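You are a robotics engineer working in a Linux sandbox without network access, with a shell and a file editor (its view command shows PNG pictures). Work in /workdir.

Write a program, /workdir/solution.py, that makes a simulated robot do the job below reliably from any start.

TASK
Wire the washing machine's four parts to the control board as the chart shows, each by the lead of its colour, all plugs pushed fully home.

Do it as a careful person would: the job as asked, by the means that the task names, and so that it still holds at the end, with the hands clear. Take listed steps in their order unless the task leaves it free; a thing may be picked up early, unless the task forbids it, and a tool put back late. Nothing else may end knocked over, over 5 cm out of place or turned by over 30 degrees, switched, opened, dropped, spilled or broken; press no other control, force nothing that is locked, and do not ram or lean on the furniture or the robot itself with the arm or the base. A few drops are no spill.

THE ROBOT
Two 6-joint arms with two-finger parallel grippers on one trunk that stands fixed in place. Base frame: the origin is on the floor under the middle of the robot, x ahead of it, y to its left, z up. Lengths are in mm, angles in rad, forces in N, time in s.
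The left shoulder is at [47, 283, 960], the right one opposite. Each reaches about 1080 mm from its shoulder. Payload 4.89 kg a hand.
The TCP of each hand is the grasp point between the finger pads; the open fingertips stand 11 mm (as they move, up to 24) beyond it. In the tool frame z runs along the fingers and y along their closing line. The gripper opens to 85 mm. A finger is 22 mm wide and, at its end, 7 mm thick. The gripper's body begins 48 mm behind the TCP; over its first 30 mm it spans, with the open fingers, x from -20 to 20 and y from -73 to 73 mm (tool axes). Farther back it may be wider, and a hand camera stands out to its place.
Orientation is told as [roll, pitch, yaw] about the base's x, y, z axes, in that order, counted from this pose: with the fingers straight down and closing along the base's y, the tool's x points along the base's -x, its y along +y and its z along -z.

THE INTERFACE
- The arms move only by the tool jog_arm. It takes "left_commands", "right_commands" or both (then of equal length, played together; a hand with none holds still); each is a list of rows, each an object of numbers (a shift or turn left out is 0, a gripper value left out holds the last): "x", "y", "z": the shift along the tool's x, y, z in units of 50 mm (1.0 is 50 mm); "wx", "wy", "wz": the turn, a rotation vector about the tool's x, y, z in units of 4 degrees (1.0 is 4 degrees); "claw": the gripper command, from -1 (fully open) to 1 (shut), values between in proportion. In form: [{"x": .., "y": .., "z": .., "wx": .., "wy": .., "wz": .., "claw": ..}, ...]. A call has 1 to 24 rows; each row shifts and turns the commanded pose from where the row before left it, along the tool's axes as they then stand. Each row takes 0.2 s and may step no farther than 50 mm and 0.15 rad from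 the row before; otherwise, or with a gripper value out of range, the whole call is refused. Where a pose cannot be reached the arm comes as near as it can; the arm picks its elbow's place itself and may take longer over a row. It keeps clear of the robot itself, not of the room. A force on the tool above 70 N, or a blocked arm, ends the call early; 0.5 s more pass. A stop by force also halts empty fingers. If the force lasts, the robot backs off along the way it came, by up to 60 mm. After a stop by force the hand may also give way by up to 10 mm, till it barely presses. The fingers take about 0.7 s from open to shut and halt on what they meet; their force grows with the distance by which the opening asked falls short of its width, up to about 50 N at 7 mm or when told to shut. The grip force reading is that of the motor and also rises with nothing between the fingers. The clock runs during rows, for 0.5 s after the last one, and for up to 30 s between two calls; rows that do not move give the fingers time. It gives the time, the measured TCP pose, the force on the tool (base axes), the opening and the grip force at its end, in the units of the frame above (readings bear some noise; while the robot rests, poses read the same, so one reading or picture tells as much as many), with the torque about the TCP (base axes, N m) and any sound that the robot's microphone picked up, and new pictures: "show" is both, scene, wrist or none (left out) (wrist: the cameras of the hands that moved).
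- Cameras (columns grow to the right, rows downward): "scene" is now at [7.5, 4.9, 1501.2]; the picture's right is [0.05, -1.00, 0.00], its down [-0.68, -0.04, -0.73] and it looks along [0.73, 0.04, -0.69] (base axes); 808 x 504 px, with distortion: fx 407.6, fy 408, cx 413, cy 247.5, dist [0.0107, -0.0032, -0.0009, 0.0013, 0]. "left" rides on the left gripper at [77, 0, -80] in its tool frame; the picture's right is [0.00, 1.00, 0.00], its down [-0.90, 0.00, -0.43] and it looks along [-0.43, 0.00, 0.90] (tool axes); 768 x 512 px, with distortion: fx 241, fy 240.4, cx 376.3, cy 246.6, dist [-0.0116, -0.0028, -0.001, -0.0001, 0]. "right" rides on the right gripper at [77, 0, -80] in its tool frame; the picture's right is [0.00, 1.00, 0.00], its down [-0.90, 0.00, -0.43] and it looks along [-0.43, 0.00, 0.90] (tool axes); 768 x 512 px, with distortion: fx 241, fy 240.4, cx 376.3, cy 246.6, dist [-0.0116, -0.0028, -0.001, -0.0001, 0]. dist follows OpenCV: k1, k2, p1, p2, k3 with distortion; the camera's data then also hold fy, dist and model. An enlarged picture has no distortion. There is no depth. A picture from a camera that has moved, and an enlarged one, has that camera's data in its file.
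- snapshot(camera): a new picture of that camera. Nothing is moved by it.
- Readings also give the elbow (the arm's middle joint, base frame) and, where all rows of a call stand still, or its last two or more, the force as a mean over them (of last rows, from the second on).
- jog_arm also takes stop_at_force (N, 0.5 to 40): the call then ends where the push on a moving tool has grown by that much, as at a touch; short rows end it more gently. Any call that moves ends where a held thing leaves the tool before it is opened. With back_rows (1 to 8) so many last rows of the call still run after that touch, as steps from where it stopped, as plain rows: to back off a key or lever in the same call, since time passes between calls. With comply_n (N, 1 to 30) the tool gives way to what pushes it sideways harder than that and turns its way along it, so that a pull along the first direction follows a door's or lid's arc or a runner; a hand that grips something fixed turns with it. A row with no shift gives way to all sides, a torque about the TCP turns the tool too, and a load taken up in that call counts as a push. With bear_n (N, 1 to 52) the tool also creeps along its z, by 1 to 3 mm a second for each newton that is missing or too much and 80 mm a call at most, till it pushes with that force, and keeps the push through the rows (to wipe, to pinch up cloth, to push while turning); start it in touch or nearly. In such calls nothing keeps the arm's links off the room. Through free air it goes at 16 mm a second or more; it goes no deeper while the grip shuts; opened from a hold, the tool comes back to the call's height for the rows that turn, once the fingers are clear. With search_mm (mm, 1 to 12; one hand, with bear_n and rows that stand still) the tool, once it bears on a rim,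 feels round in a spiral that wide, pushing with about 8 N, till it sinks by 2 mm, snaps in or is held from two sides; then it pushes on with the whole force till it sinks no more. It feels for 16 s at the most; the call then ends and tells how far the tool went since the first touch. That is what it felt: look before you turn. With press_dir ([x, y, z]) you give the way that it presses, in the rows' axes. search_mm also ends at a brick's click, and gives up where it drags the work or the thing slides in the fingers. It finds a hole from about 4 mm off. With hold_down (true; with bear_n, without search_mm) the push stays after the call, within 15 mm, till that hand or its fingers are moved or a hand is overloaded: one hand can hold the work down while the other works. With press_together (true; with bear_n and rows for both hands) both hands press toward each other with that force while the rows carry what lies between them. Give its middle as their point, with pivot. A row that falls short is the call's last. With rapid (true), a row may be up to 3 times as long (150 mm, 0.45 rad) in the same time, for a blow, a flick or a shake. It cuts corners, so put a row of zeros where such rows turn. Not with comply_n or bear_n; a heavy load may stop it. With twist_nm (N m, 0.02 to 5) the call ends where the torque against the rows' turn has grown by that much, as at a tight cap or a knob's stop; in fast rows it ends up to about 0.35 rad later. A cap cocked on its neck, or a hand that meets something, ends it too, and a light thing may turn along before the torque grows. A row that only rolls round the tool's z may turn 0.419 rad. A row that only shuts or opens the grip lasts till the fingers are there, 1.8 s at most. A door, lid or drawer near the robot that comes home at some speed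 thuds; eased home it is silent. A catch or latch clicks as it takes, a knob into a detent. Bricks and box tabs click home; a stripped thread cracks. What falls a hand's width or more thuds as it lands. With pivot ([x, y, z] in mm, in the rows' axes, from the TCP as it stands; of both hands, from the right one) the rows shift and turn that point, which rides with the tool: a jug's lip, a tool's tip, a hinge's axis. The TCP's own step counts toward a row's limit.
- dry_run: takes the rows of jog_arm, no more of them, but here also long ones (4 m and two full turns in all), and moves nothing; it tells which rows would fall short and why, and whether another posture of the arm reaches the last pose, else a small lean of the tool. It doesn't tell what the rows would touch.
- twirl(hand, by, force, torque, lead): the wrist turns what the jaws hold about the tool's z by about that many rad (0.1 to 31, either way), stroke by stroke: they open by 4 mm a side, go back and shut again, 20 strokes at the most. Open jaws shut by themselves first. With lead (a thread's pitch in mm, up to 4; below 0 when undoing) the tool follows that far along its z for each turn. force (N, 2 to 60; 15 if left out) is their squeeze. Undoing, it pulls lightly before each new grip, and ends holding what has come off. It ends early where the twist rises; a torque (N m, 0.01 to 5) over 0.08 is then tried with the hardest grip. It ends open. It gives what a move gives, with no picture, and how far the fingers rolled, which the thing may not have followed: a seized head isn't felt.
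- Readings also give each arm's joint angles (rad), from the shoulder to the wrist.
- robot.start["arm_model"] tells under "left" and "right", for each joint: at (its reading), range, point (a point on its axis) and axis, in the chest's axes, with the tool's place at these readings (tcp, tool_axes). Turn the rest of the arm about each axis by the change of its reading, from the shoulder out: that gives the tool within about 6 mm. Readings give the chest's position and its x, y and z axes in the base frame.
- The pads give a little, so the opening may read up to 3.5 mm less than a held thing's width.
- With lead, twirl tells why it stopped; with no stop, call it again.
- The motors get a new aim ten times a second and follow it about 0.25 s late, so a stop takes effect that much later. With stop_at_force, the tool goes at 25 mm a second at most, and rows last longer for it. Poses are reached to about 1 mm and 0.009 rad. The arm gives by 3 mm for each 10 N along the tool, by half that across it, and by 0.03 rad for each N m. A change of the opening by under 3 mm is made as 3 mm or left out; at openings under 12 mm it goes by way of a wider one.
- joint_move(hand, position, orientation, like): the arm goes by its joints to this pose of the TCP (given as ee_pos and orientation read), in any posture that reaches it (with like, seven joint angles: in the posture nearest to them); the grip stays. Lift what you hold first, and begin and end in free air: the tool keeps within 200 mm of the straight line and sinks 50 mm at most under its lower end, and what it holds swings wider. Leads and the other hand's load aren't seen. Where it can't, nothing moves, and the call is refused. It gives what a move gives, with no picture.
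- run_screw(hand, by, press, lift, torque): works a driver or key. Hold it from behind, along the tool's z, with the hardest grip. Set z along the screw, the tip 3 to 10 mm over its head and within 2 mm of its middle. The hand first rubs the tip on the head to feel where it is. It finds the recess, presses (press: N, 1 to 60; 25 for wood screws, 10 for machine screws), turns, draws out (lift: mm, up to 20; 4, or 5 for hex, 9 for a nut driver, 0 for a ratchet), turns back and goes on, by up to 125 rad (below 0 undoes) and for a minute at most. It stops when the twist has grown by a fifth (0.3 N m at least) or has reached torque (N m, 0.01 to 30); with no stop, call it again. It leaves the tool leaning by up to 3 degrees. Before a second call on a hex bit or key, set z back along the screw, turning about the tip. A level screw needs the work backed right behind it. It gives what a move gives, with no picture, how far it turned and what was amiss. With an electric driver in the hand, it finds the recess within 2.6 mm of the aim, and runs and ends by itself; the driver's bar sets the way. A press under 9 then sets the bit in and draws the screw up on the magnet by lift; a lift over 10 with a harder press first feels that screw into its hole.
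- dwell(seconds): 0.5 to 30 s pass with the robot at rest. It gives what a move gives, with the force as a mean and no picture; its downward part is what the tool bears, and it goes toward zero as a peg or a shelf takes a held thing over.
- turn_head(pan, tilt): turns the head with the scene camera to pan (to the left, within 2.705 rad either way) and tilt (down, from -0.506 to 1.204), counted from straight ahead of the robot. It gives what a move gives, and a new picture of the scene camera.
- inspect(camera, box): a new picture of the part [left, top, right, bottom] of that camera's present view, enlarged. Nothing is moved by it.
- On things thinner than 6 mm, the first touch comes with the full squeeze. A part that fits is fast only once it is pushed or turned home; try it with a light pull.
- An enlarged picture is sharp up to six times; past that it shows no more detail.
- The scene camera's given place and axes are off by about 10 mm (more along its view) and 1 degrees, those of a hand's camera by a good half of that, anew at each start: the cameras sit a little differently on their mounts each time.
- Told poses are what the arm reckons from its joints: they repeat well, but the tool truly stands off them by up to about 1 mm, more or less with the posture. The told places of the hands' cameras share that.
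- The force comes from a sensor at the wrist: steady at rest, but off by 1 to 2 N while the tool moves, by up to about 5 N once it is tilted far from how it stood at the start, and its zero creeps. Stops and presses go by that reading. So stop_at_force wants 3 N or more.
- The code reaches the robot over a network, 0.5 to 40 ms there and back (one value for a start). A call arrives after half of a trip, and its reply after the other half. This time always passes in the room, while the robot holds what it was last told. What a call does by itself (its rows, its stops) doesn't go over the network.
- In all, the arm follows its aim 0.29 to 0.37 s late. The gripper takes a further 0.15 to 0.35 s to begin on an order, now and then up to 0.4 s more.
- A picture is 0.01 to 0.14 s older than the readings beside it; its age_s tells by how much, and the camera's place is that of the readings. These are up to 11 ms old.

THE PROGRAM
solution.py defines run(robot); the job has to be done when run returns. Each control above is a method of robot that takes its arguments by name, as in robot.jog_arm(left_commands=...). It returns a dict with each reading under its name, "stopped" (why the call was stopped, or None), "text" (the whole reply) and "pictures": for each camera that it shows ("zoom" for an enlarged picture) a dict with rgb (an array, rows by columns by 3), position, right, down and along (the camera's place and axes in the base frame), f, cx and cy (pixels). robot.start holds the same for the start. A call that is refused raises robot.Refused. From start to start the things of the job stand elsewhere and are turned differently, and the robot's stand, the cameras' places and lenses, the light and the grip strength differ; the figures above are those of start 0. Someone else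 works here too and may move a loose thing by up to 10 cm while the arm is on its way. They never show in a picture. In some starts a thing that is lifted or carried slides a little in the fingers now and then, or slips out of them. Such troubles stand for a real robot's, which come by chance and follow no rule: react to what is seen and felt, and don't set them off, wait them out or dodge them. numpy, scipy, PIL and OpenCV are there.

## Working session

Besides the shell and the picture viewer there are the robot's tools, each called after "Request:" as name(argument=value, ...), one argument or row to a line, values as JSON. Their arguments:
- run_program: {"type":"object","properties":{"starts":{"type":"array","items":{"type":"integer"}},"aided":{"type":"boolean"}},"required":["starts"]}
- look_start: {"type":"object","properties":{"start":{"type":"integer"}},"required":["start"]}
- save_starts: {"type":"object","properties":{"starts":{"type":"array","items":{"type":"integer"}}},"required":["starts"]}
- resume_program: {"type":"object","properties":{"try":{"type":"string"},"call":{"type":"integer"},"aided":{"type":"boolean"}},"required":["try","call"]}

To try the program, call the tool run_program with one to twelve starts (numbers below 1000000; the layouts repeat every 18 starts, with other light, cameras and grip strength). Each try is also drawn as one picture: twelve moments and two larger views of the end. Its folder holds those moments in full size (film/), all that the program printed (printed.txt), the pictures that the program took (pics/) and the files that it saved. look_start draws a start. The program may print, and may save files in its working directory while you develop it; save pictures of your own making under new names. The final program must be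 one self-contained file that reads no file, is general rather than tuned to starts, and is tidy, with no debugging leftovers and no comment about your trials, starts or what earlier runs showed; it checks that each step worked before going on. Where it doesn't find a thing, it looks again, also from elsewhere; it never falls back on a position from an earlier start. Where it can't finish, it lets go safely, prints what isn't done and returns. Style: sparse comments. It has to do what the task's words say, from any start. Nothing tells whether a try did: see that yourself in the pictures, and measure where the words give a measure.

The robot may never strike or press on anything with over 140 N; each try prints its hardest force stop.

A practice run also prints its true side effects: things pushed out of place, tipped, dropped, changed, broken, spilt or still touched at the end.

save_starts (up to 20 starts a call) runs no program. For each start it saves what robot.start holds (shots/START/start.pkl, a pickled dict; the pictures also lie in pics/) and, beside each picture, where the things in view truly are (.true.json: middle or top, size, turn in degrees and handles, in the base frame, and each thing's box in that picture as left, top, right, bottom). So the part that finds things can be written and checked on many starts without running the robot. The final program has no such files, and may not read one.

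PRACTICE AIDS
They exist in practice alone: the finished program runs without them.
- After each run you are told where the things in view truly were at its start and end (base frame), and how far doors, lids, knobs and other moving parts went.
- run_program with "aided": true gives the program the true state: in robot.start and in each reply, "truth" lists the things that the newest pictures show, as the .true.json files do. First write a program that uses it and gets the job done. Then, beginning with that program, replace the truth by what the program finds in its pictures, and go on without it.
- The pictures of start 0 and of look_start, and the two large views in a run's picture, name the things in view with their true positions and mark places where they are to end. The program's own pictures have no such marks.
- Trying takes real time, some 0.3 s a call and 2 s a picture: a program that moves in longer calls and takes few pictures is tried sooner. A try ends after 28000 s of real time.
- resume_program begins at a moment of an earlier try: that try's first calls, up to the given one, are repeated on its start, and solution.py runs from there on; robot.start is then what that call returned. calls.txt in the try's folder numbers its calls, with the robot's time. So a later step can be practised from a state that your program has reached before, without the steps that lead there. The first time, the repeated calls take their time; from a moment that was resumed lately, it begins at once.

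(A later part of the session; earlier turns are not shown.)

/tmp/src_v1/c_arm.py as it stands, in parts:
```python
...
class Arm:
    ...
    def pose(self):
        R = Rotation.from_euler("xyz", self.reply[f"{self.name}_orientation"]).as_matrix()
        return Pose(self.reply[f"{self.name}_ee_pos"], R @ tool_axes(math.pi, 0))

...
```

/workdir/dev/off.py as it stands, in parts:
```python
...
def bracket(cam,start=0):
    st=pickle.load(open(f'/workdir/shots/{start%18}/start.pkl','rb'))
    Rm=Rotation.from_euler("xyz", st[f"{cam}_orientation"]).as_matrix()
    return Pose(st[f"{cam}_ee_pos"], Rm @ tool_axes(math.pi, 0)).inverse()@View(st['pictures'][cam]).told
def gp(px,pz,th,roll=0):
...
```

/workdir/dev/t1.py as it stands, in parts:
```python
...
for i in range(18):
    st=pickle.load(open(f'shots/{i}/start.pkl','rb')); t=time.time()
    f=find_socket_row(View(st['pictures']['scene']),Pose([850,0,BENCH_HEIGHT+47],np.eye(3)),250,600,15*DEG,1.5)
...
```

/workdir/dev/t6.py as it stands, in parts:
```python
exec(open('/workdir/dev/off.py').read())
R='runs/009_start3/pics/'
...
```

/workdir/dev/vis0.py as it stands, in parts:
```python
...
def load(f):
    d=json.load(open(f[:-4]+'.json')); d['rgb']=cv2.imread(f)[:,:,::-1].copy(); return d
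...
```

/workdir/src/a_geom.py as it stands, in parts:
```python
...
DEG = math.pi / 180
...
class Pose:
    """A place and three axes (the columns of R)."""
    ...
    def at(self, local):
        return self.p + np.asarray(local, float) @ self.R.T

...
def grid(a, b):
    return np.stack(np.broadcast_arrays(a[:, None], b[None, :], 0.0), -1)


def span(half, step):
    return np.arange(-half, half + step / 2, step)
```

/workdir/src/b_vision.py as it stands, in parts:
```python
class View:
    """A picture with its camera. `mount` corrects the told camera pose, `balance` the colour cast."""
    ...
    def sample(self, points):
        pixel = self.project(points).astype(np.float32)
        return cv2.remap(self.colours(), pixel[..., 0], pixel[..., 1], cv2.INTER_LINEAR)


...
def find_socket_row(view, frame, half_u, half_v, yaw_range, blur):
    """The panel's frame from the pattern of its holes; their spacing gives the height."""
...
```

View /workdir/v/a.png

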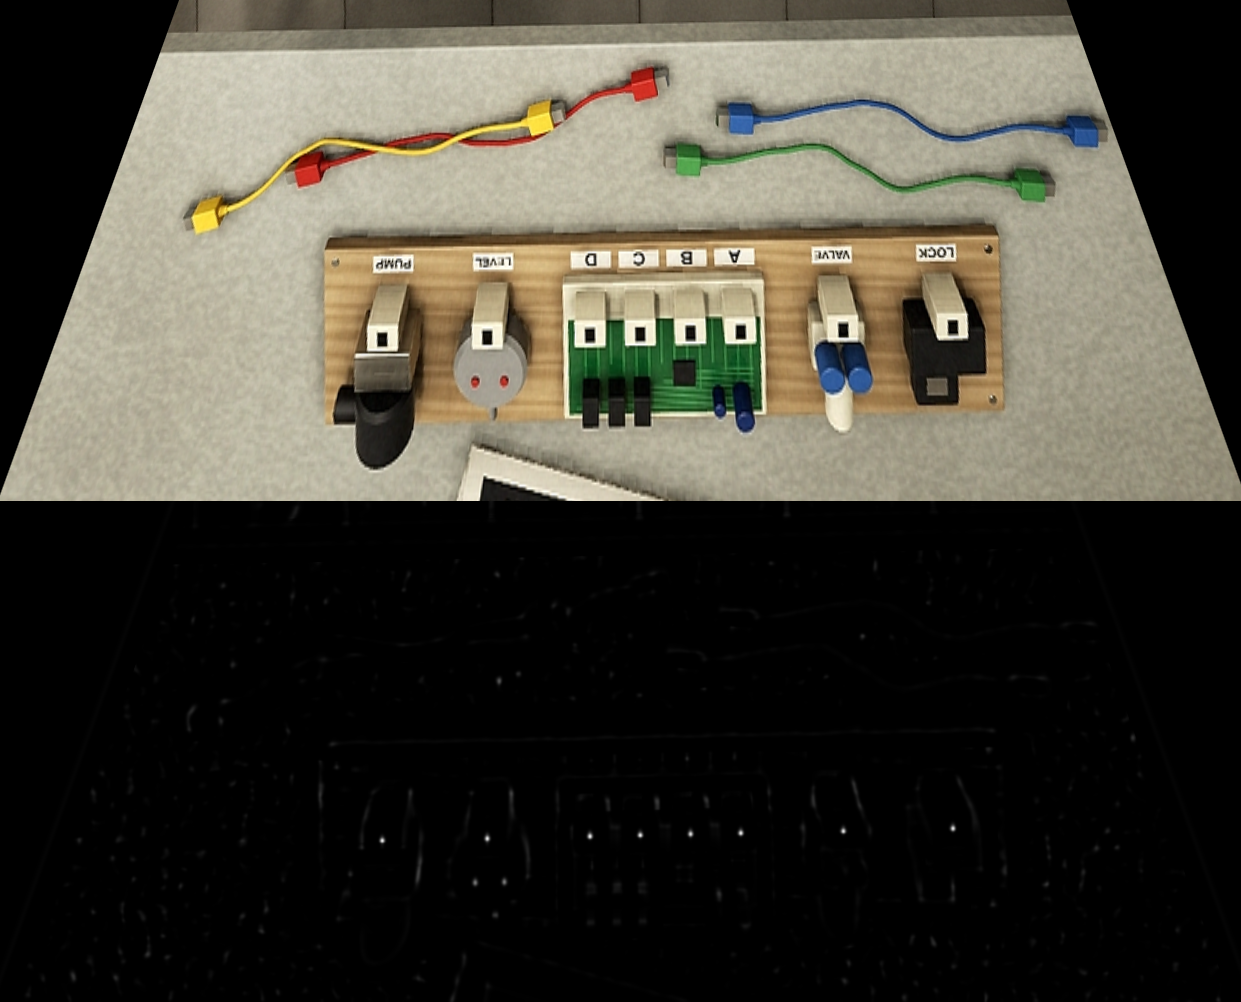

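```bash
cd /workdir && cat > dev/t7.py <<'EOF'
exec(open('/workdir/dev/off.py').read())
for i in range(18):
    st=pickle.load(open(f'shots/{i}/start.pkl','rb')); v=View(st['pictures']['scene'])
    bench=Pose([850,0,787],np.eye(3))
    f=find_socket_row(v,bench,250,600,15*DEG,1.5)
    if f is None: print(i,None); continue
    P=Pose(v.pose.p+(f.p-v.pose.p)*(787-v.pose.p[2])/(f.p[2]-v.pose.p[2]),f.R); sc=np.linalg.norm(P.p-v.pose.p)/np.linalg.norm(f.p-v.pose.p)
    us=np.arange(-330,-100,1.)
    im=v.sample(P.at(grid(us,span(300,3))-Z*47)).mean(-1)
    prof=np.median(im,1); d=np.gradient(cv2.GaussianBlur(prof[:,None],(0,0),2)[:,0])/prof[-30:].mean()
    pk=[(int(us[k]/sc),round(float(d[k]),3)) for k in range(1,len(d)-1) if abs(d[k])>max(abs(d[k-1]),abs(d[k+1])) and abs(d[k])>.008]
    print(i,f.p,round(sc,3),pk)
EOF
python3 dev/t7.py
```

```text
0 [843.77  51.57 801.  ] 1.02 [(-285, 0.009), (-252, 0.035), (-234, 0.068)]
1 [ 898.01 -127.58  808.25] 1.03 [(-304, -0.011), (-299, 0.01), (-254, 0.039), (-234, 0.067)]
2 [ 845.29 -119.6   772.45] 0.98 [(-283, -0.01), (-277, 0.009), (-247, 0.037), (-230, 0.061), (-195, -0.016), (-185, 0.012)]
3 [895.3   43.84 827.53] 1.06 [(-259, 0.035), (-238, 0.058), (-165, 0.008), (-134, 0.01)]
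4 [848.87  -1.32 779.67] 0.99 [(-278, -0.012), (-272, 0.011), (-249, 0.034), (-231, 0.08)]
5 [840.84 -62.04 779.79] 0.99 [(-287, -0.011), (-282, 0.011), (-247, 0.037), (-229, 0.068)]
6 [881.95 -52.59 772.36] 0.98 [(-303, -0.01), (-246, 0.038), (-228, 0.073)]
7 [841.51 -36.66 764.89] 0.97 [(-248, 0.038), (-229, 0.069), (-212, -0.009), (-177, 0.012), (-137, -0.008)]
8 [861.03   6.57 779.78] 0.99 [(-282, 0.009), (-249, 0.038), (-231, 0.067), (-187, -0.01), (-134, 0.011), (-126, -0.009), (-114, -0.01)]
9 [852.96  -9.6  779.79] 0.99 [(-250, 0.037), (-231, 0.058)]
10 [900.33  20.88 772.39] 0.98 [(-307, -0.012), (-302, 0.012), (-248, 0.035), (-229, 0.064)]
11 [834.5   4.5 787. ] 1.0 [(-249, 0.029), (-231, 0.065)]
12 [844.88 -27.75 779.8 ] 0.99 [(-250, 0.032), (-231, 0.058)]
13 [848.5   4.5 787. ] 1.0 [(-251, 0.035), (-233, 0.064), (-180, -0.008), (-161, 0.014)]
14 [840.82 -29.75 779.77] 0.99 [(-286, -0.008), (-280, 0.008), (-250, 0.029), (-233, 0.068), (-168, -0.011), (-161, 0.008)]
15 [863.92  -3.43 794.05] 1.01 [(-289, 0.009), (-253, 0.039), (-234, 0.073), (-206, -0.009), (-178, 0.009), (-116, -0.01), (-110, -0.011), (-103, 0.014)]
16 [844.12  89.63 794.04] 1.01 [(-248, 0.034), (-229, 0.07)]
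17 [834.24 -15.36 794.08] 1.01 [(-283, -0.01), (-278, 0.01), (-251, 0.042), (-233, 0.074), (-225, -0.01), (-212, -0.009), (-203, 0.01)]
```

```bash
cd /workdir && ls && wc -l src/*.py dev/*.py && cat src/a_geom.py src/b_vision.py
```

```text
build.sh
dev
pics
runs
shots
solution.py
src
start0
v
  112 src/a_geom.py
  355 src/b_vision.py
  116 src/c_arm.py
  214 src/d_cell.py
  340 src/e_job.py
   57 dev/base.py
   25 dev/c1.py
   88 dev/debug.py
   23 dev/e1.py
   34 dev/e2.py
   10 dev/e3.py
   37 dev/e4.py
   43 dev/e5.py
    8 dev/h1.py
   45 dev/h2.py
   17 dev/h3.py
   29 dev/h4.py
   15 dev/h5.py
   22 dev/k1.py
   32 dev/kin.py
   12 dev/mont.py
   49 dev/off.py
    6 dev/recs.py
   20 dev/scenes.py
   20 dev/t1.py
   13 dev/t2.py
   14 dev/t3.py
   18 dev/t4.py
    9 dev/t5.py
   13 dev/t6.py
   12 dev/t7.py
   30 dev/vis0.py
 1838 total
"""Wires a washing machine's four parts to the control board, as the chart on the table shows.

The plugs lie flat and the sockets face up, so each plug is gripped with the hand leaning over its
cable, tipped nose down and pushed home with the hand leaning the other way.
Lengths are in mm, angles in rad, forces in N.
"""
import itertools
import math

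import cv2
import numpy as np
from scipy.optimize import least_squares, linear_sum_assignment
from scipy.spatial.transform import Rotation

X, Y, Z = np.eye(3)
DEG = math.pi / 180

# Plug axes: toward the nose, across the wide side, across the thin side; origin in the body's middle.
BODY = np.array([12.0, 9.0, 7.5])
EDGE_RADIUS = 1.5
NOSE = np.array([23.2, 5.9, 4.05])
NOSE_END = np.array([25.0, 5.3, 2.0])
NOSE_TIP = NOSE_END[0]
NOSE_LENGTH = NOSE_TIP - BODY[0]
LEAD_SPAN = 275.0

# Panel axes: away from the robot, along the row of sockets, up; origin amid the sockets' tops.
SOCKET_ROW = np.array([276.0, 170.0, 72.0, 24.0, -24.0, -72.0, -170.0, -270.0])
BOARD_SOCKETS = (2, 3, 4, 5)
PART_SOCKETS = (0, 1, 6, 7)
SOCKET_OVER_TABLE = 47.0
SOCKET_OVER_PANEL = 35.0
BENCH_HEIGHT = 750.0

FINGER_TIP = 23.5
FINGER_HALF_WIDTH = 11.0

# Hue range in degrees and least saturation.
COLOURS = {"red": (-25, 17, 0.5), "yellow": (39, 72, 0.52), "green": (95, 165, 0.33), "blue": (205, 245, 0.4)}


class Trouble(Exception):
    """A step didn't work out."""


def unit(v):
    return v / np.linalg.norm(v)


def wrap(angle):
    return (angle + math.pi) % (2 * math.pi) - math.pi


def turned(rotvec):
    return Rotation.from_rotvec(rotvec).as_matrix()


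def rotvec_of(matrix):
    return Rotation.from_matrix(matrix).as_rotvec()


def level(angle):
    return np.array([math.cos(angle), math.sin(angle), 0.0])


def bearing(v):
    return math.atan2(v[1], v[0])


def angle_about(axis, a, b):
    return math.atan2(axis @ np.cross(a, b), a @ b - (a @ axis) * (b @ axis))


def tool_axes(heading, tilt):
    """Hand with its camera on the side `heading`; a positive tilt swings the fingers to that side."""
    x = level(heading) * math.cos(tilt) + Z * math.sin(tilt)
    z = level(heading) * math.sin(tilt) - Z * math.cos(tilt)
    return np.column_stack([x, np.cross(z, x), z])


def heading_of(axes):
    return math.atan2(axes[0, 1], -axes[1, 1])


class Pose:
    """A place and three axes (the columns of R)."""

    def __init__(self, p, R):
        self.p, self.R = np.asarray(p, float), np.asarray(R, float)

    def __matmul__(self, other):
        return Pose(self.at(other.p), self.R @ other.R)

    def at(self, local):
        return self.p + np.asarray(local, float) @ self.R.T

    def local(self, point):
        return (np.asarray(point, float) - self.p) @ self.R

    def inverse(self):
        return Pose(-self.p @ self.R, self.R.T)

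    def shifted(self, by):
        return Pose(self.p + by, self.R)


def grid(a, b):
    return np.stack(np.broadcast_arrays(a[:, None], b[None, :], 0.0), -1)


def span(half, step):
    return np.arange(-half, half + step / 2, step)


class View:
    """A picture with its camera. `mount` corrects the told camera pose, `balance` the colour cast."""

    def __init__(self, picture, mount=np.zeros(6), balance=np.ones(3)):
        self.rgb, self.balance = picture["rgb"], balance
        u, _, vt = np.linalg.svd(np.array([picture["right"], picture["down"], picture["along"]], float).T)
        self.told = Pose(picture["position"], u @ vt)
        self.focal = np.array([picture["f"], picture.get("fy", picture["f"])])
        self.centre = np.array([picture["cx"], picture["cy"]])
        self.dist = np.array(picture.get("dist", np.zeros(5)), float)
        self.size = np.array(self.rgb.shape[1::-1])
        self.remount(mount)

    def remount(self, mount):
        self.pose = self.told @ Pose(mount[:3], turned(mount[3:]))
        return self

    def _distort(self, n):
        k1, k2, p1, p2, k3 = self.dist
        x, y = n[..., 0], n[..., 1]
        r = np.minimum(x * x + y * y, 5.0)
        gain = 1 + r * (k1 + r * (k2 + r * k3))
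        return np.stack([x * gain + 2 * p1 * x * y + p2 * (r + 2 * x * x),
                         y * gain + p1 * (r + 2 * y * y) + 2 * p2 * x * y], -1)

    def project(self, points):
        c = self.pose.local(points)
        n = np.clip(c[..., :2] / np.maximum(c[..., 2:], 1e-3), -5, 5)
        return self._distort(n) * self.focal + self.centre

    def sees(self, points):
        pixel = self.project(points)
        return ((pixel >= 0) & (pixel <= self.size - 1)).all(-1)

    def ray(self, pixel):
        seen = (np.asarray(pixel, float) - self.centre) / self.focal
        n = seen.copy()
        for _ in range(6):
            n += seen - self._distort(n)
        return unit(self.pose.R @ np.append(n, 1.0))

    def colours(self):
        return (self.rgb * self.balance).astype(np.float32)

    def sample(self, points):
        pixel = self.project(points).astype(np.float32)
        return cv2.remap(self.colours(), pixel[..., 0], pixel[..., 1], cv2.INTER_LINEAR)


def colour_mask(image, colour):
    low, high, saturation = COLOURS[colour]
    hue, sat, value = cv2.split(cv2.cvtColor(image, cv2.COLOR_RGB2HSV))
    return (((hue - low) % 360 < high - low) & (sat > saturation) & (sat * value > 7)).astype(np.uint8)


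def disc(radius):
    size = 2 * max(1, round(radius)) + 1
    return cv2.getStructuringElement(cv2.MORPH_ELLIPSE, (size, size))


def hole_match(view, frame, half_u, half_v, step, blur):
    """How much each place of the frame's plane looks like a socket's black hole in its white top."""
    u, v = span(10, step), span(12, step)
    hole = np.outer(np.clip((6.5 - abs(u)) / step + 0.5, 0, 1), np.clip((4.7 - abs(v)) / step + 0.5, 0, 1))
    template = cv2.GaussianBlur((1 - hole).astype(np.float32), (0, 0), blur / step)
    image = view.sample(frame.at(grid(span(half_u + 10, step), span(half_v + 12, step)))).mean(-1)
    return cv2.matchTemplate(image, template, cv2.TM_CCOEFF_NORMED)


def find_hole(view, frame, reach):
    """The pixel of the hole near the frame's origin, or None."""
    step = 0.25
    if not view.sees(frame.p):
        return None
    match = hole_match(view, frame, reach, reach, step, 0.6)
    i, j = np.unravel_index(match.argmax(), match.shape)
    if match[i, j] < 0.88 or not (0 < i < len(match) - 1 and 0 < j < len(match) - 1):
        return None
    peak = [k + (m[0] - m[2]) / (2 * (m[0] + m[2] - 2 * m[1]))
            for k, m in ((i, match[i - 1:i + 2, j]), (j, match[i, j - 1:j + 2]))]
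    return view.project(frame.at([peak[0] * step - reach, peak[1] * step - reach, 0]))


def find_socket_row(view, frame, half_u, half_v, yaw_range, blur):
    """The panel's frame from the pattern of its holes; their spacing gives the height."""
    match = np.maximum(hole_match(view, frame, half_u, half_v, 1.0, blur), 0) ** 4
    match = cv2.resize(cv2.dilate(match, np.ones((3, 5), np.uint8)), None, fx=0.5, fy=0.5, interpolation=cv2.INTER_AREA)
    pad, (rows, cols) = 170, match.shape
    padded = np.pad(match, pad)
    best = (0,)
    for yaw, scale in itertools.product(span(yaw_range, 0.6 * DEG), 1 + span(0.09, 0.01)):
        shifts = pad + np.rint(np.outer(SOCKET_ROW * scale / 2, level(yaw + math.pi / 2)[:2])).astype(int)
        total = sum(padded[i:i + rows, j:j + cols] for i, j in shifts)
        i, j = np.unravel_index(total.argmax(), total.shape)
        if total[i, j] > best[0]:
            best = (total[i, j], yaw, scale, frame.at([2 * i + 0.5 - half_u, 2 * j + 0.5 - half_v, 0]))
    if best[0] < 3:
        return None
    _, yaw, scale, middle = best
    return Pose(view.pose.p + (middle - view.pose.p) / scale, turned(Z * yaw) @ frame.R)


def ray_miss(view, pixel, point):
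    """By how much a pixel's ray misses a point, across the picture."""
    ray, offset = view.ray(pixel), point - view.pose.p
    return (offset - ray * (offset @ ray)) @ view.pose.R[:, :2]


def mount_prior(mount):
    return np.r_[mount[:3] * 0.05, mount[3:] * 25]


def chart_text(brightness, region):
    """The white writing in one of the chart's black fields, upright and cropped."""
    outline = cv2.convexHull(cv2.findNonZero(region))[:, 0].astype(np.float32)
    corners = outline[[np.argmax(outline @ d) for d in ((-1, -1), (1, -1), (1, 1), (-1, 1))]]
    width, height = 160, 80
    warp = cv2.getPerspectiveTransform(corners, np.float32([[0, 0], [width, 0], [width, height], [0, height]]))
    field = cv2.warpPerspective(brightness, warp, (width, height))[5:-5, 4:-4]
    ink = cv2.findNonZero((field > (field.min() + field.max()) / 2).astype(np.uint8))
    x, y, w, h = cv2.boundingRect(ink)
    return field[y:y + h, x:x + w]


def read_chart(view):
    """For each colour whose bar joins two black fields: the writing at the bar's left and right."""
    image = cv2.GaussianBlur(view.colours(), (0, 0), 0.7)
    brightness = image.max(-1)
    dark = (brightness < 0.33 * np.percentile(brightness, 95)).astype(np.uint8)
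    fields = cv2.connectedComponents(dark)[1]
    rows = {}
    for colour in COLOURS:
        count, labels, stats, _ = cv2.connectedComponentsWithStats(colour_mask(image, colour) & (1 - dark))
        for k in sorted(range(1, count), key=lambda k: -stats[k, cv2.CC_STAT_AREA])[:6]:
            ys, xs = np.nonzero(labels == k)
            length = np.ptp(xs)
            if length < 40 or not 0.03 < len(xs) / length ** 2 < 0.15:
                continue
            line = np.polyfit(xs, ys, 1)
            ends = []
            for end, way in ((xs.min(), -1), (xs.max(), 1)):
                x = np.rint(end + way * np.linspace(1, 0.08 * length, 8))
                hit = fields[np.clip(np.rint(np.polyval(line, x)), 0, len(dark) - 1).astype(int),
                             np.clip(x, 0, dark.shape[1] - 1).astype(int)]
                region = (fields == np.bincount(hit[hit > 0], minlength=1).argmax()).astype(np.uint8)
                if hit.any() and 0.04 < region.sum() / length ** 2 < 0.3:
                    ends.append(chart_text(brightness, region))
            if len(ends) == 2:
                rows[colour] = ends
                break
    return rows


def text_likeness(text, label):
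    """How well writing from the chart fits a label, which is sampled at 3 pixels a mm."""
    best = -1.0
    for height, width in itertools.product(range(15, 40, 2), range(16, 112, 2)):
        if 0.5 < (width / height) / (text.shape[1] / text.shape[0]) < 1.7:
            template = cv2.resize(text, (width, height), interpolation=cv2.INTER_AREA)
            template = cv2.copyMakeBorder(template, 3, 3, 5, 5, cv2.BORDER_CONSTANT, value=float(text.min()))
            best = max(best, cv2.matchTemplate(-label, template, cv2.TM_CCOEFF_NORMED).max())
    return best


class Patch:
    """The part of a picture around a point, laid on a plane square to the line of sight."""

    def __init__(self, view, centre, half, step):
        self.eye, self.half, self.step = view.pose.p, half, step
        self.range = np.linalg.norm(centre - self.eye)
        z = unit(centre - self.eye)
        x = unit(np.cross(view.pose.R[:, 1], z))
        self.plane = Pose(centre, np.column_stack([x, np.cross(z, x), z]))
        self.image = view.sample(self.plane.at(grid(span(half, step), span(half, step))))

    def pixels(self, points):
        c = (points - self.eye) @ self.plane.R
        return (c[..., :2] * self.range / c[..., 2:] + self.half) / self.step

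    def nearest(self, pixels):
        return np.moveaxis(np.clip(np.rint(pixels), 0, len(self.image) - 1).astype(int), -1, 0)


class Silhouette(Patch):
    """The outline of one colour: rough, but it draws a fit in from far off."""

    scales, tolerance, sees_nose = (4, 3, 2, 2, 1.5, 1.5, 1, 1, 1, 1, 1), 1.2, False

    def __init__(self, view, centre, colour, half=45.0, step=0.3):
        super().__init__(view, centre, half, step)
        mask = cv2.morphologyEx(colour_mask(cv2.GaussianBlur(self.image, (0, 0), 0.8), colour), cv2.MORPH_CLOSE, disc(0.6 / step))
        mask = cv2.morphologyEx(mask, cv2.MORPH_OPEN, disc(0.6 / step))
        outside, inside = (np.minimum(cv2.distanceTransform(m, cv2.DIST_L2, 5), 500) for m in (1 - mask, mask))
        self.distance = cv2.GaussianBlur(np.where(mask, 0.5 - inside, outside - 0.5) * step, (0, 0), 1.0)
        self.slope = np.dstack(np.gradient(self.distance, step)) @ self.plane.R[:, :2].T

    def thick_spots(self):
        """Rays through the middles of patches that are too thick to be cable, the nearest first."""
        count, _, _, middles = cv2.connectedComponentsWithStats((self.distance < -4.8).astype(np.uint8))
        spots = sorted((m[::-1] * self.step - self.half for m in middles[1:count]), key=np.linalg.norm)
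        return [unit(self.plane.at([u, v, 0]) - self.eye) for u, v in spots]

    def misses(self, points, normals):
        i, j = self.nearest(self.pixels(points))
        return self.distance[i, j], self.slope[i, j], abs(self.distance[i, j]), 1.0


class Edges(Patch):
    """Straight edges of any colour, sorted by their direction: exact, but only from near by."""

    scales, tolerance, sees_nose = (1.5, 1.5, 1, 1, 0.7, 0.7, 0.5, 0.5, 0.35, 0.35, 0.25, 0.25, 0.25), 0.35, True
    DIRECTIONS = 12

    def __init__(self, view, centre, half=36.0):
        super().__init__(view, centre, half, max(0.14, np.linalg.norm(centre - view.pose.p) / view.focal[0]))
        shades = np.log(self.image + 15)
        places = np.indices(shades.shape[:2]).transpose(1, 2, 0).astype(np.float32)
        taps = grid(span(10, 1), span(10, 1))
        self.closest = []
        for k in range(self.DIRECTIONS):
            normal = level(k * math.pi / self.DIRECTIONS)
            across, along = taps @ normal, taps @ np.cross(Z, normal)
            kernel = across * np.exp(-(across / 1.6) ** 2 - (along / 6) ** 2)
            contrast = np.linalg.norm(cv2.filter2D(shades, -1, 2 * kernel / abs(kernel).sum()), axis=-1)
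            before, after = (cv2.remap(contrast, (places + way * normal[:2])[..., ::-1].astype(np.float32), None,
                                       cv2.INTER_LINEAR, borderMode=cv2.BORDER_REPLICATE) for way in (-1, 1))
            faint = 4 * np.median(contrast) + 0.01
            crest = (contrast > np.maximum(before, after)) & (contrast > faint)
            crest[0, 0] = True
            shift = (after - before) / np.maximum(4 * contrast - 2 * before - 2 * after, 1e-6)
            edges = np.dstack([places + shift[..., None] * normal[:2], contrast / (contrast + 0.08)])[crest]
            labels = cv2.distanceTransformWithLabels(np.uint8(~crest), cv2.DIST_L2, 5, labelType=cv2.DIST_LABEL_PIXEL)[1]
            self.closest.append(edges[labels - 1])
        self.closest = np.array(self.closest, np.float32)

    def misses(self, points, normals):
        pixels, flat = self.pixels(points), normals @ self.plane.R[:, :2]
        direction = np.rint(np.arctan2(flat[..., 1], flat[..., 0]) * self.DIRECTIONS / math.pi).astype(int)
        edge = self.closest[(direction % self.DIRECTIONS, *self.nearest(pixels))]
        offset = (pixels - edge[..., :2]) * self.step
        return (offset * flat).sum(-1), normals, np.linalg.norm(offset, axis=-1), edge[..., 2]


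def plug_edges():
    """Points along the plug's edges, the normals of the two faces at each, its radius and its part."""
    core, rows = BODY - EDGE_RADIUS, []
    for (i, j, k), a, b in itertools.product(((0, 1, 2), (1, 0, 2), (2, 0, 1)), (-1, 1), (-1, 1)):
        first, second = np.eye(3)[j] * a, np.eye(3)[k] * b
        rows += [(core * (np.eye(3)[i] * t + first + second), first, second, EDGE_RADIUS, "body")
                 for t in np.linspace(-0.85, 0.85, 6)]
    for s in (-1, 1):
        bevel = unit(np.array([NOSE[2] - NOSE_END[2], 0, s * (NOSE_END[0] - NOSE[0])]))
        rows += [([x, y, s * NOSE[2]], Y * np.sign(y), Z * s, 0, "nose") for x in (14.5, 18, 21.5) for y in (-NOSE[1], NOSE[1])]
        rows += [([NOSE[0], y, s * NOSE[2]], Z * s, bevel, 0, "nose") for y in (-4, 0, 4)]
        rows += [([NOSE_END[0], y, s * NOSE_END[2]], bevel, X, 0, "nose") for y in (-3, 3)]
        rows += [([NOSE_END[0], s * NOSE_END[1], z], Y * s, X, 0, "nose") for z in (-1, 1)]
        rows += [([x, 0, 0], Y, Z, s * radius, "sleeve") for x, radius in ((-15, 3.5), (-17, 3.18), (-19, 2.85))]
    return [np.array(column) for column in zip(*rows)]


EDGE_POINTS, FACE_A, FACE_B, EDGE_RADII, EDGE_PARTS = plug_edges()
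PLUG_BOXES = ((0.6 - BODY, BODY - 0.6), ([0, 0.2 - NOSE[1], 0.2 - NOSE[2]], NOSE - 0.2), ([-30, -1.9, -1.9], [0, 1.9, 1.9]))


def visible_edges(patch, p, R):
    """For many plug poses, in the plug's axes: the edges' points, their normals across the sight, their weights."""
    sight = np.einsum("nij,ni->nj", R, patch.eye - p)[:, None] - EDGE_POINTS + 1e-6
    sight /= np.linalg.norm(sight, axis=-1, keepdims=True)
    a, b = (sight * FACE_A).sum(-1), (sight * FACE_B).sum(-1)
    normals = (FACE_B * a[..., None] - FACE_A * b[..., None]) * np.sign(a)[..., None]
    normals /= np.linalg.norm(normals, axis=-1, keepdims=True)
    points = EDGE_POINTS + normals * EDGE_RADII[:, None]
    shown = np.where(EDGE_PARTS == "body", a * b < 0, (np.maximum(a, b) > 0) & patch.sees_nose) | (EDGE_PARTS == "sleeve")
    for low, high in PLUG_BOXES:
        near, far = (low - points) / sight, (high - points) / sight
        shown &= np.maximum(np.minimum(near, far).max(-1), 0) > np.maximum(near, far).min(-1)
    return points, normals, shown * np.minimum(np.hypot(a, b), 1)


def fit_plug(patches, guesses, slack, axes=np.eye(3), trust=1.0):
    """Fits the plug's edges from each guess; returns the poses with the share of edge that fits, the best first.

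    `slack` is how far a pose may stray from its guess, along and about `axes`. Each of several
    pictures may also be a little out of place.
    """
    p, R = np.array([g.p for g in guesses]), np.array([g.R for g in guesses])
    play = np.full(3 * len(patches), 0.4 if len(patches) > 1 else 0.01)
    basis = np.kron(np.eye(2 + len(patches)), axes)
    stiffness = basis @ np.diag((0.3 / np.r_[slack, play]) ** 2) @ basis.T
    damping = np.diag(np.r_[1, 1, 1, 100, 100, 100, 10 + 0 * play]) * 0.02
    strayed = np.zeros((len(p), len(basis)))
    for count, scale in enumerate(patches[0].scales):
        if count % 2 == 0:
            models = [visible_edges(patch, p, R) for patch in patches]
        normal = stiffness + damping * scale ** 2 + 0 * strayed[..., None]
        slope, share = strayed @ stiffness, 0
        for k, (patch, (points, normals, shown)) in enumerate(zip(patches, models)):
            columns = np.r_[0:6, 6 + 3 * k:9 + 3 * k]
            arms, shown = points @ R.transpose(0, 2, 1), shown * trust
            error, gradient, distance, strength = patch.misses((p + strayed[:, columns[6:]])[:, None] + arms,
                                                               normals @ R.transpose(0, 2, 1))
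            jacobian = np.concatenate([gradient, np.cross(arms, gradient), gradient], -1)
            weighted = (jacobian * (shown * strength / (1 + (distance / scale) ** 2) ** 2)[..., None]).transpose(0, 2, 1)
            normal[:, columns[:, None], columns] += weighted @ jacobian
            slope[:, columns] += (weighted @ error[..., None])[..., 0]
            share += (shown * strength * np.exp(-(distance / patch.tolerance) ** 2)).sum(1) / np.maximum(shown.sum(1), 15)
        change = -np.linalg.solve(normal, slope[..., None])[..., 0]
        strayed += change
        p, R = p + change[:, :3], turned(change[:, 3:6]) @ R
    share = share / len(patches) - 0.015 * (strayed[:, 6:] ** 2).sum(1)
    return [(Pose(p[k], R[k]), share[k]) for k in np.argsort(-share)]


def plug_axes(yaw, pitch, roll):
    return Rotation.from_euler("xyz", [roll, -pitch, yaw]).as_matrix()


def closest_point(eyes, rays):
    across = [np.eye(3) - np.outer(r, r) for r in rays]
    point = np.linalg.solve(sum(across) + 1e-9 * np.eye(3), sum(a @ e for a, e in zip(across, eyes)))
    return point, max(np.linalg.norm(a @ (point - e)) for a, e in zip(across, eyes))


def jittered(fits, by):
    return [pose.shifted(pose.R @ step) for pose, _ in fits for step in np.vstack([np.zeros(3), by * np.eye(3), -by * np.eye(3)])]


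def fit_loose_plug(views, middle, colour, table):
    """A plug's pose near `middle` and the share of its edges that fit; it most likely lies flat."""
    outlines, edges = [Silhouette(view, middle, colour) for view in views], [Edges(view, middle) for view in views]
    yaws, flat, free = np.arange(0, 360, 20) * DEG, [30, 30, 0.5, 0.01, 0.01, 1], [30, 30, 30, 1, 1, 1]
    guesses = [Pose([*middle[:2], table + height], plug_axes(yaw, 0, roll))
               for yaw in yaws for roll, height in ((0, BODY[2]), (90 * DEG, BODY[1]))]
    rough = [pose.shifted(way) for pose, _ in fit_plug(outlines, guesses, flat)[:8] for way in (0, X, -X, Y, -Y)]
    lying = fit_plug(edges, rough, flat)[0]
    guesses = [Pose(middle, plug_axes(yaw, pitch * DEG, roll * DEG))
               for yaw in yaws for pitch in (-70, -35, 0, 35, 70) for roll in (0, 45, 90, 135)]
    propped = fit_plug(edges, jittered(fit_plug(outlines, guesses, free)[:30] + [lying], 1.0), free)[0]
    return propped if propped[1] > lying[1] + 0.05 else lying


def locate_plug(views, near, colour, table, taken):
    """The pose and fit of a loose plug seen in several views; `taken` are the places of seated plugs."""
    rough = [Silhouette(view, near, colour, 70.0, 0.4) for view in views]
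    best, tried = (None, 0.0), list(taken)
    for pair in itertools.combinations(rough, 2):
        for rays in itertools.product(*(s.thick_spots()[:3] for s in pair)):
            middle, miss = closest_point([s.eye for s in pair], rays)
            if miss < 5 and middle[2] > table - 10 and np.linalg.norm(middle - near) < 120 and best[1] < 0.5 and all(
                    np.linalg.norm(middle - place) > 15 for place in tried):
                tried.append(middle)
                best = max(best, fit_loose_plug(views, middle, colour, table), key=lambda fit: fit[1])
    return best
```

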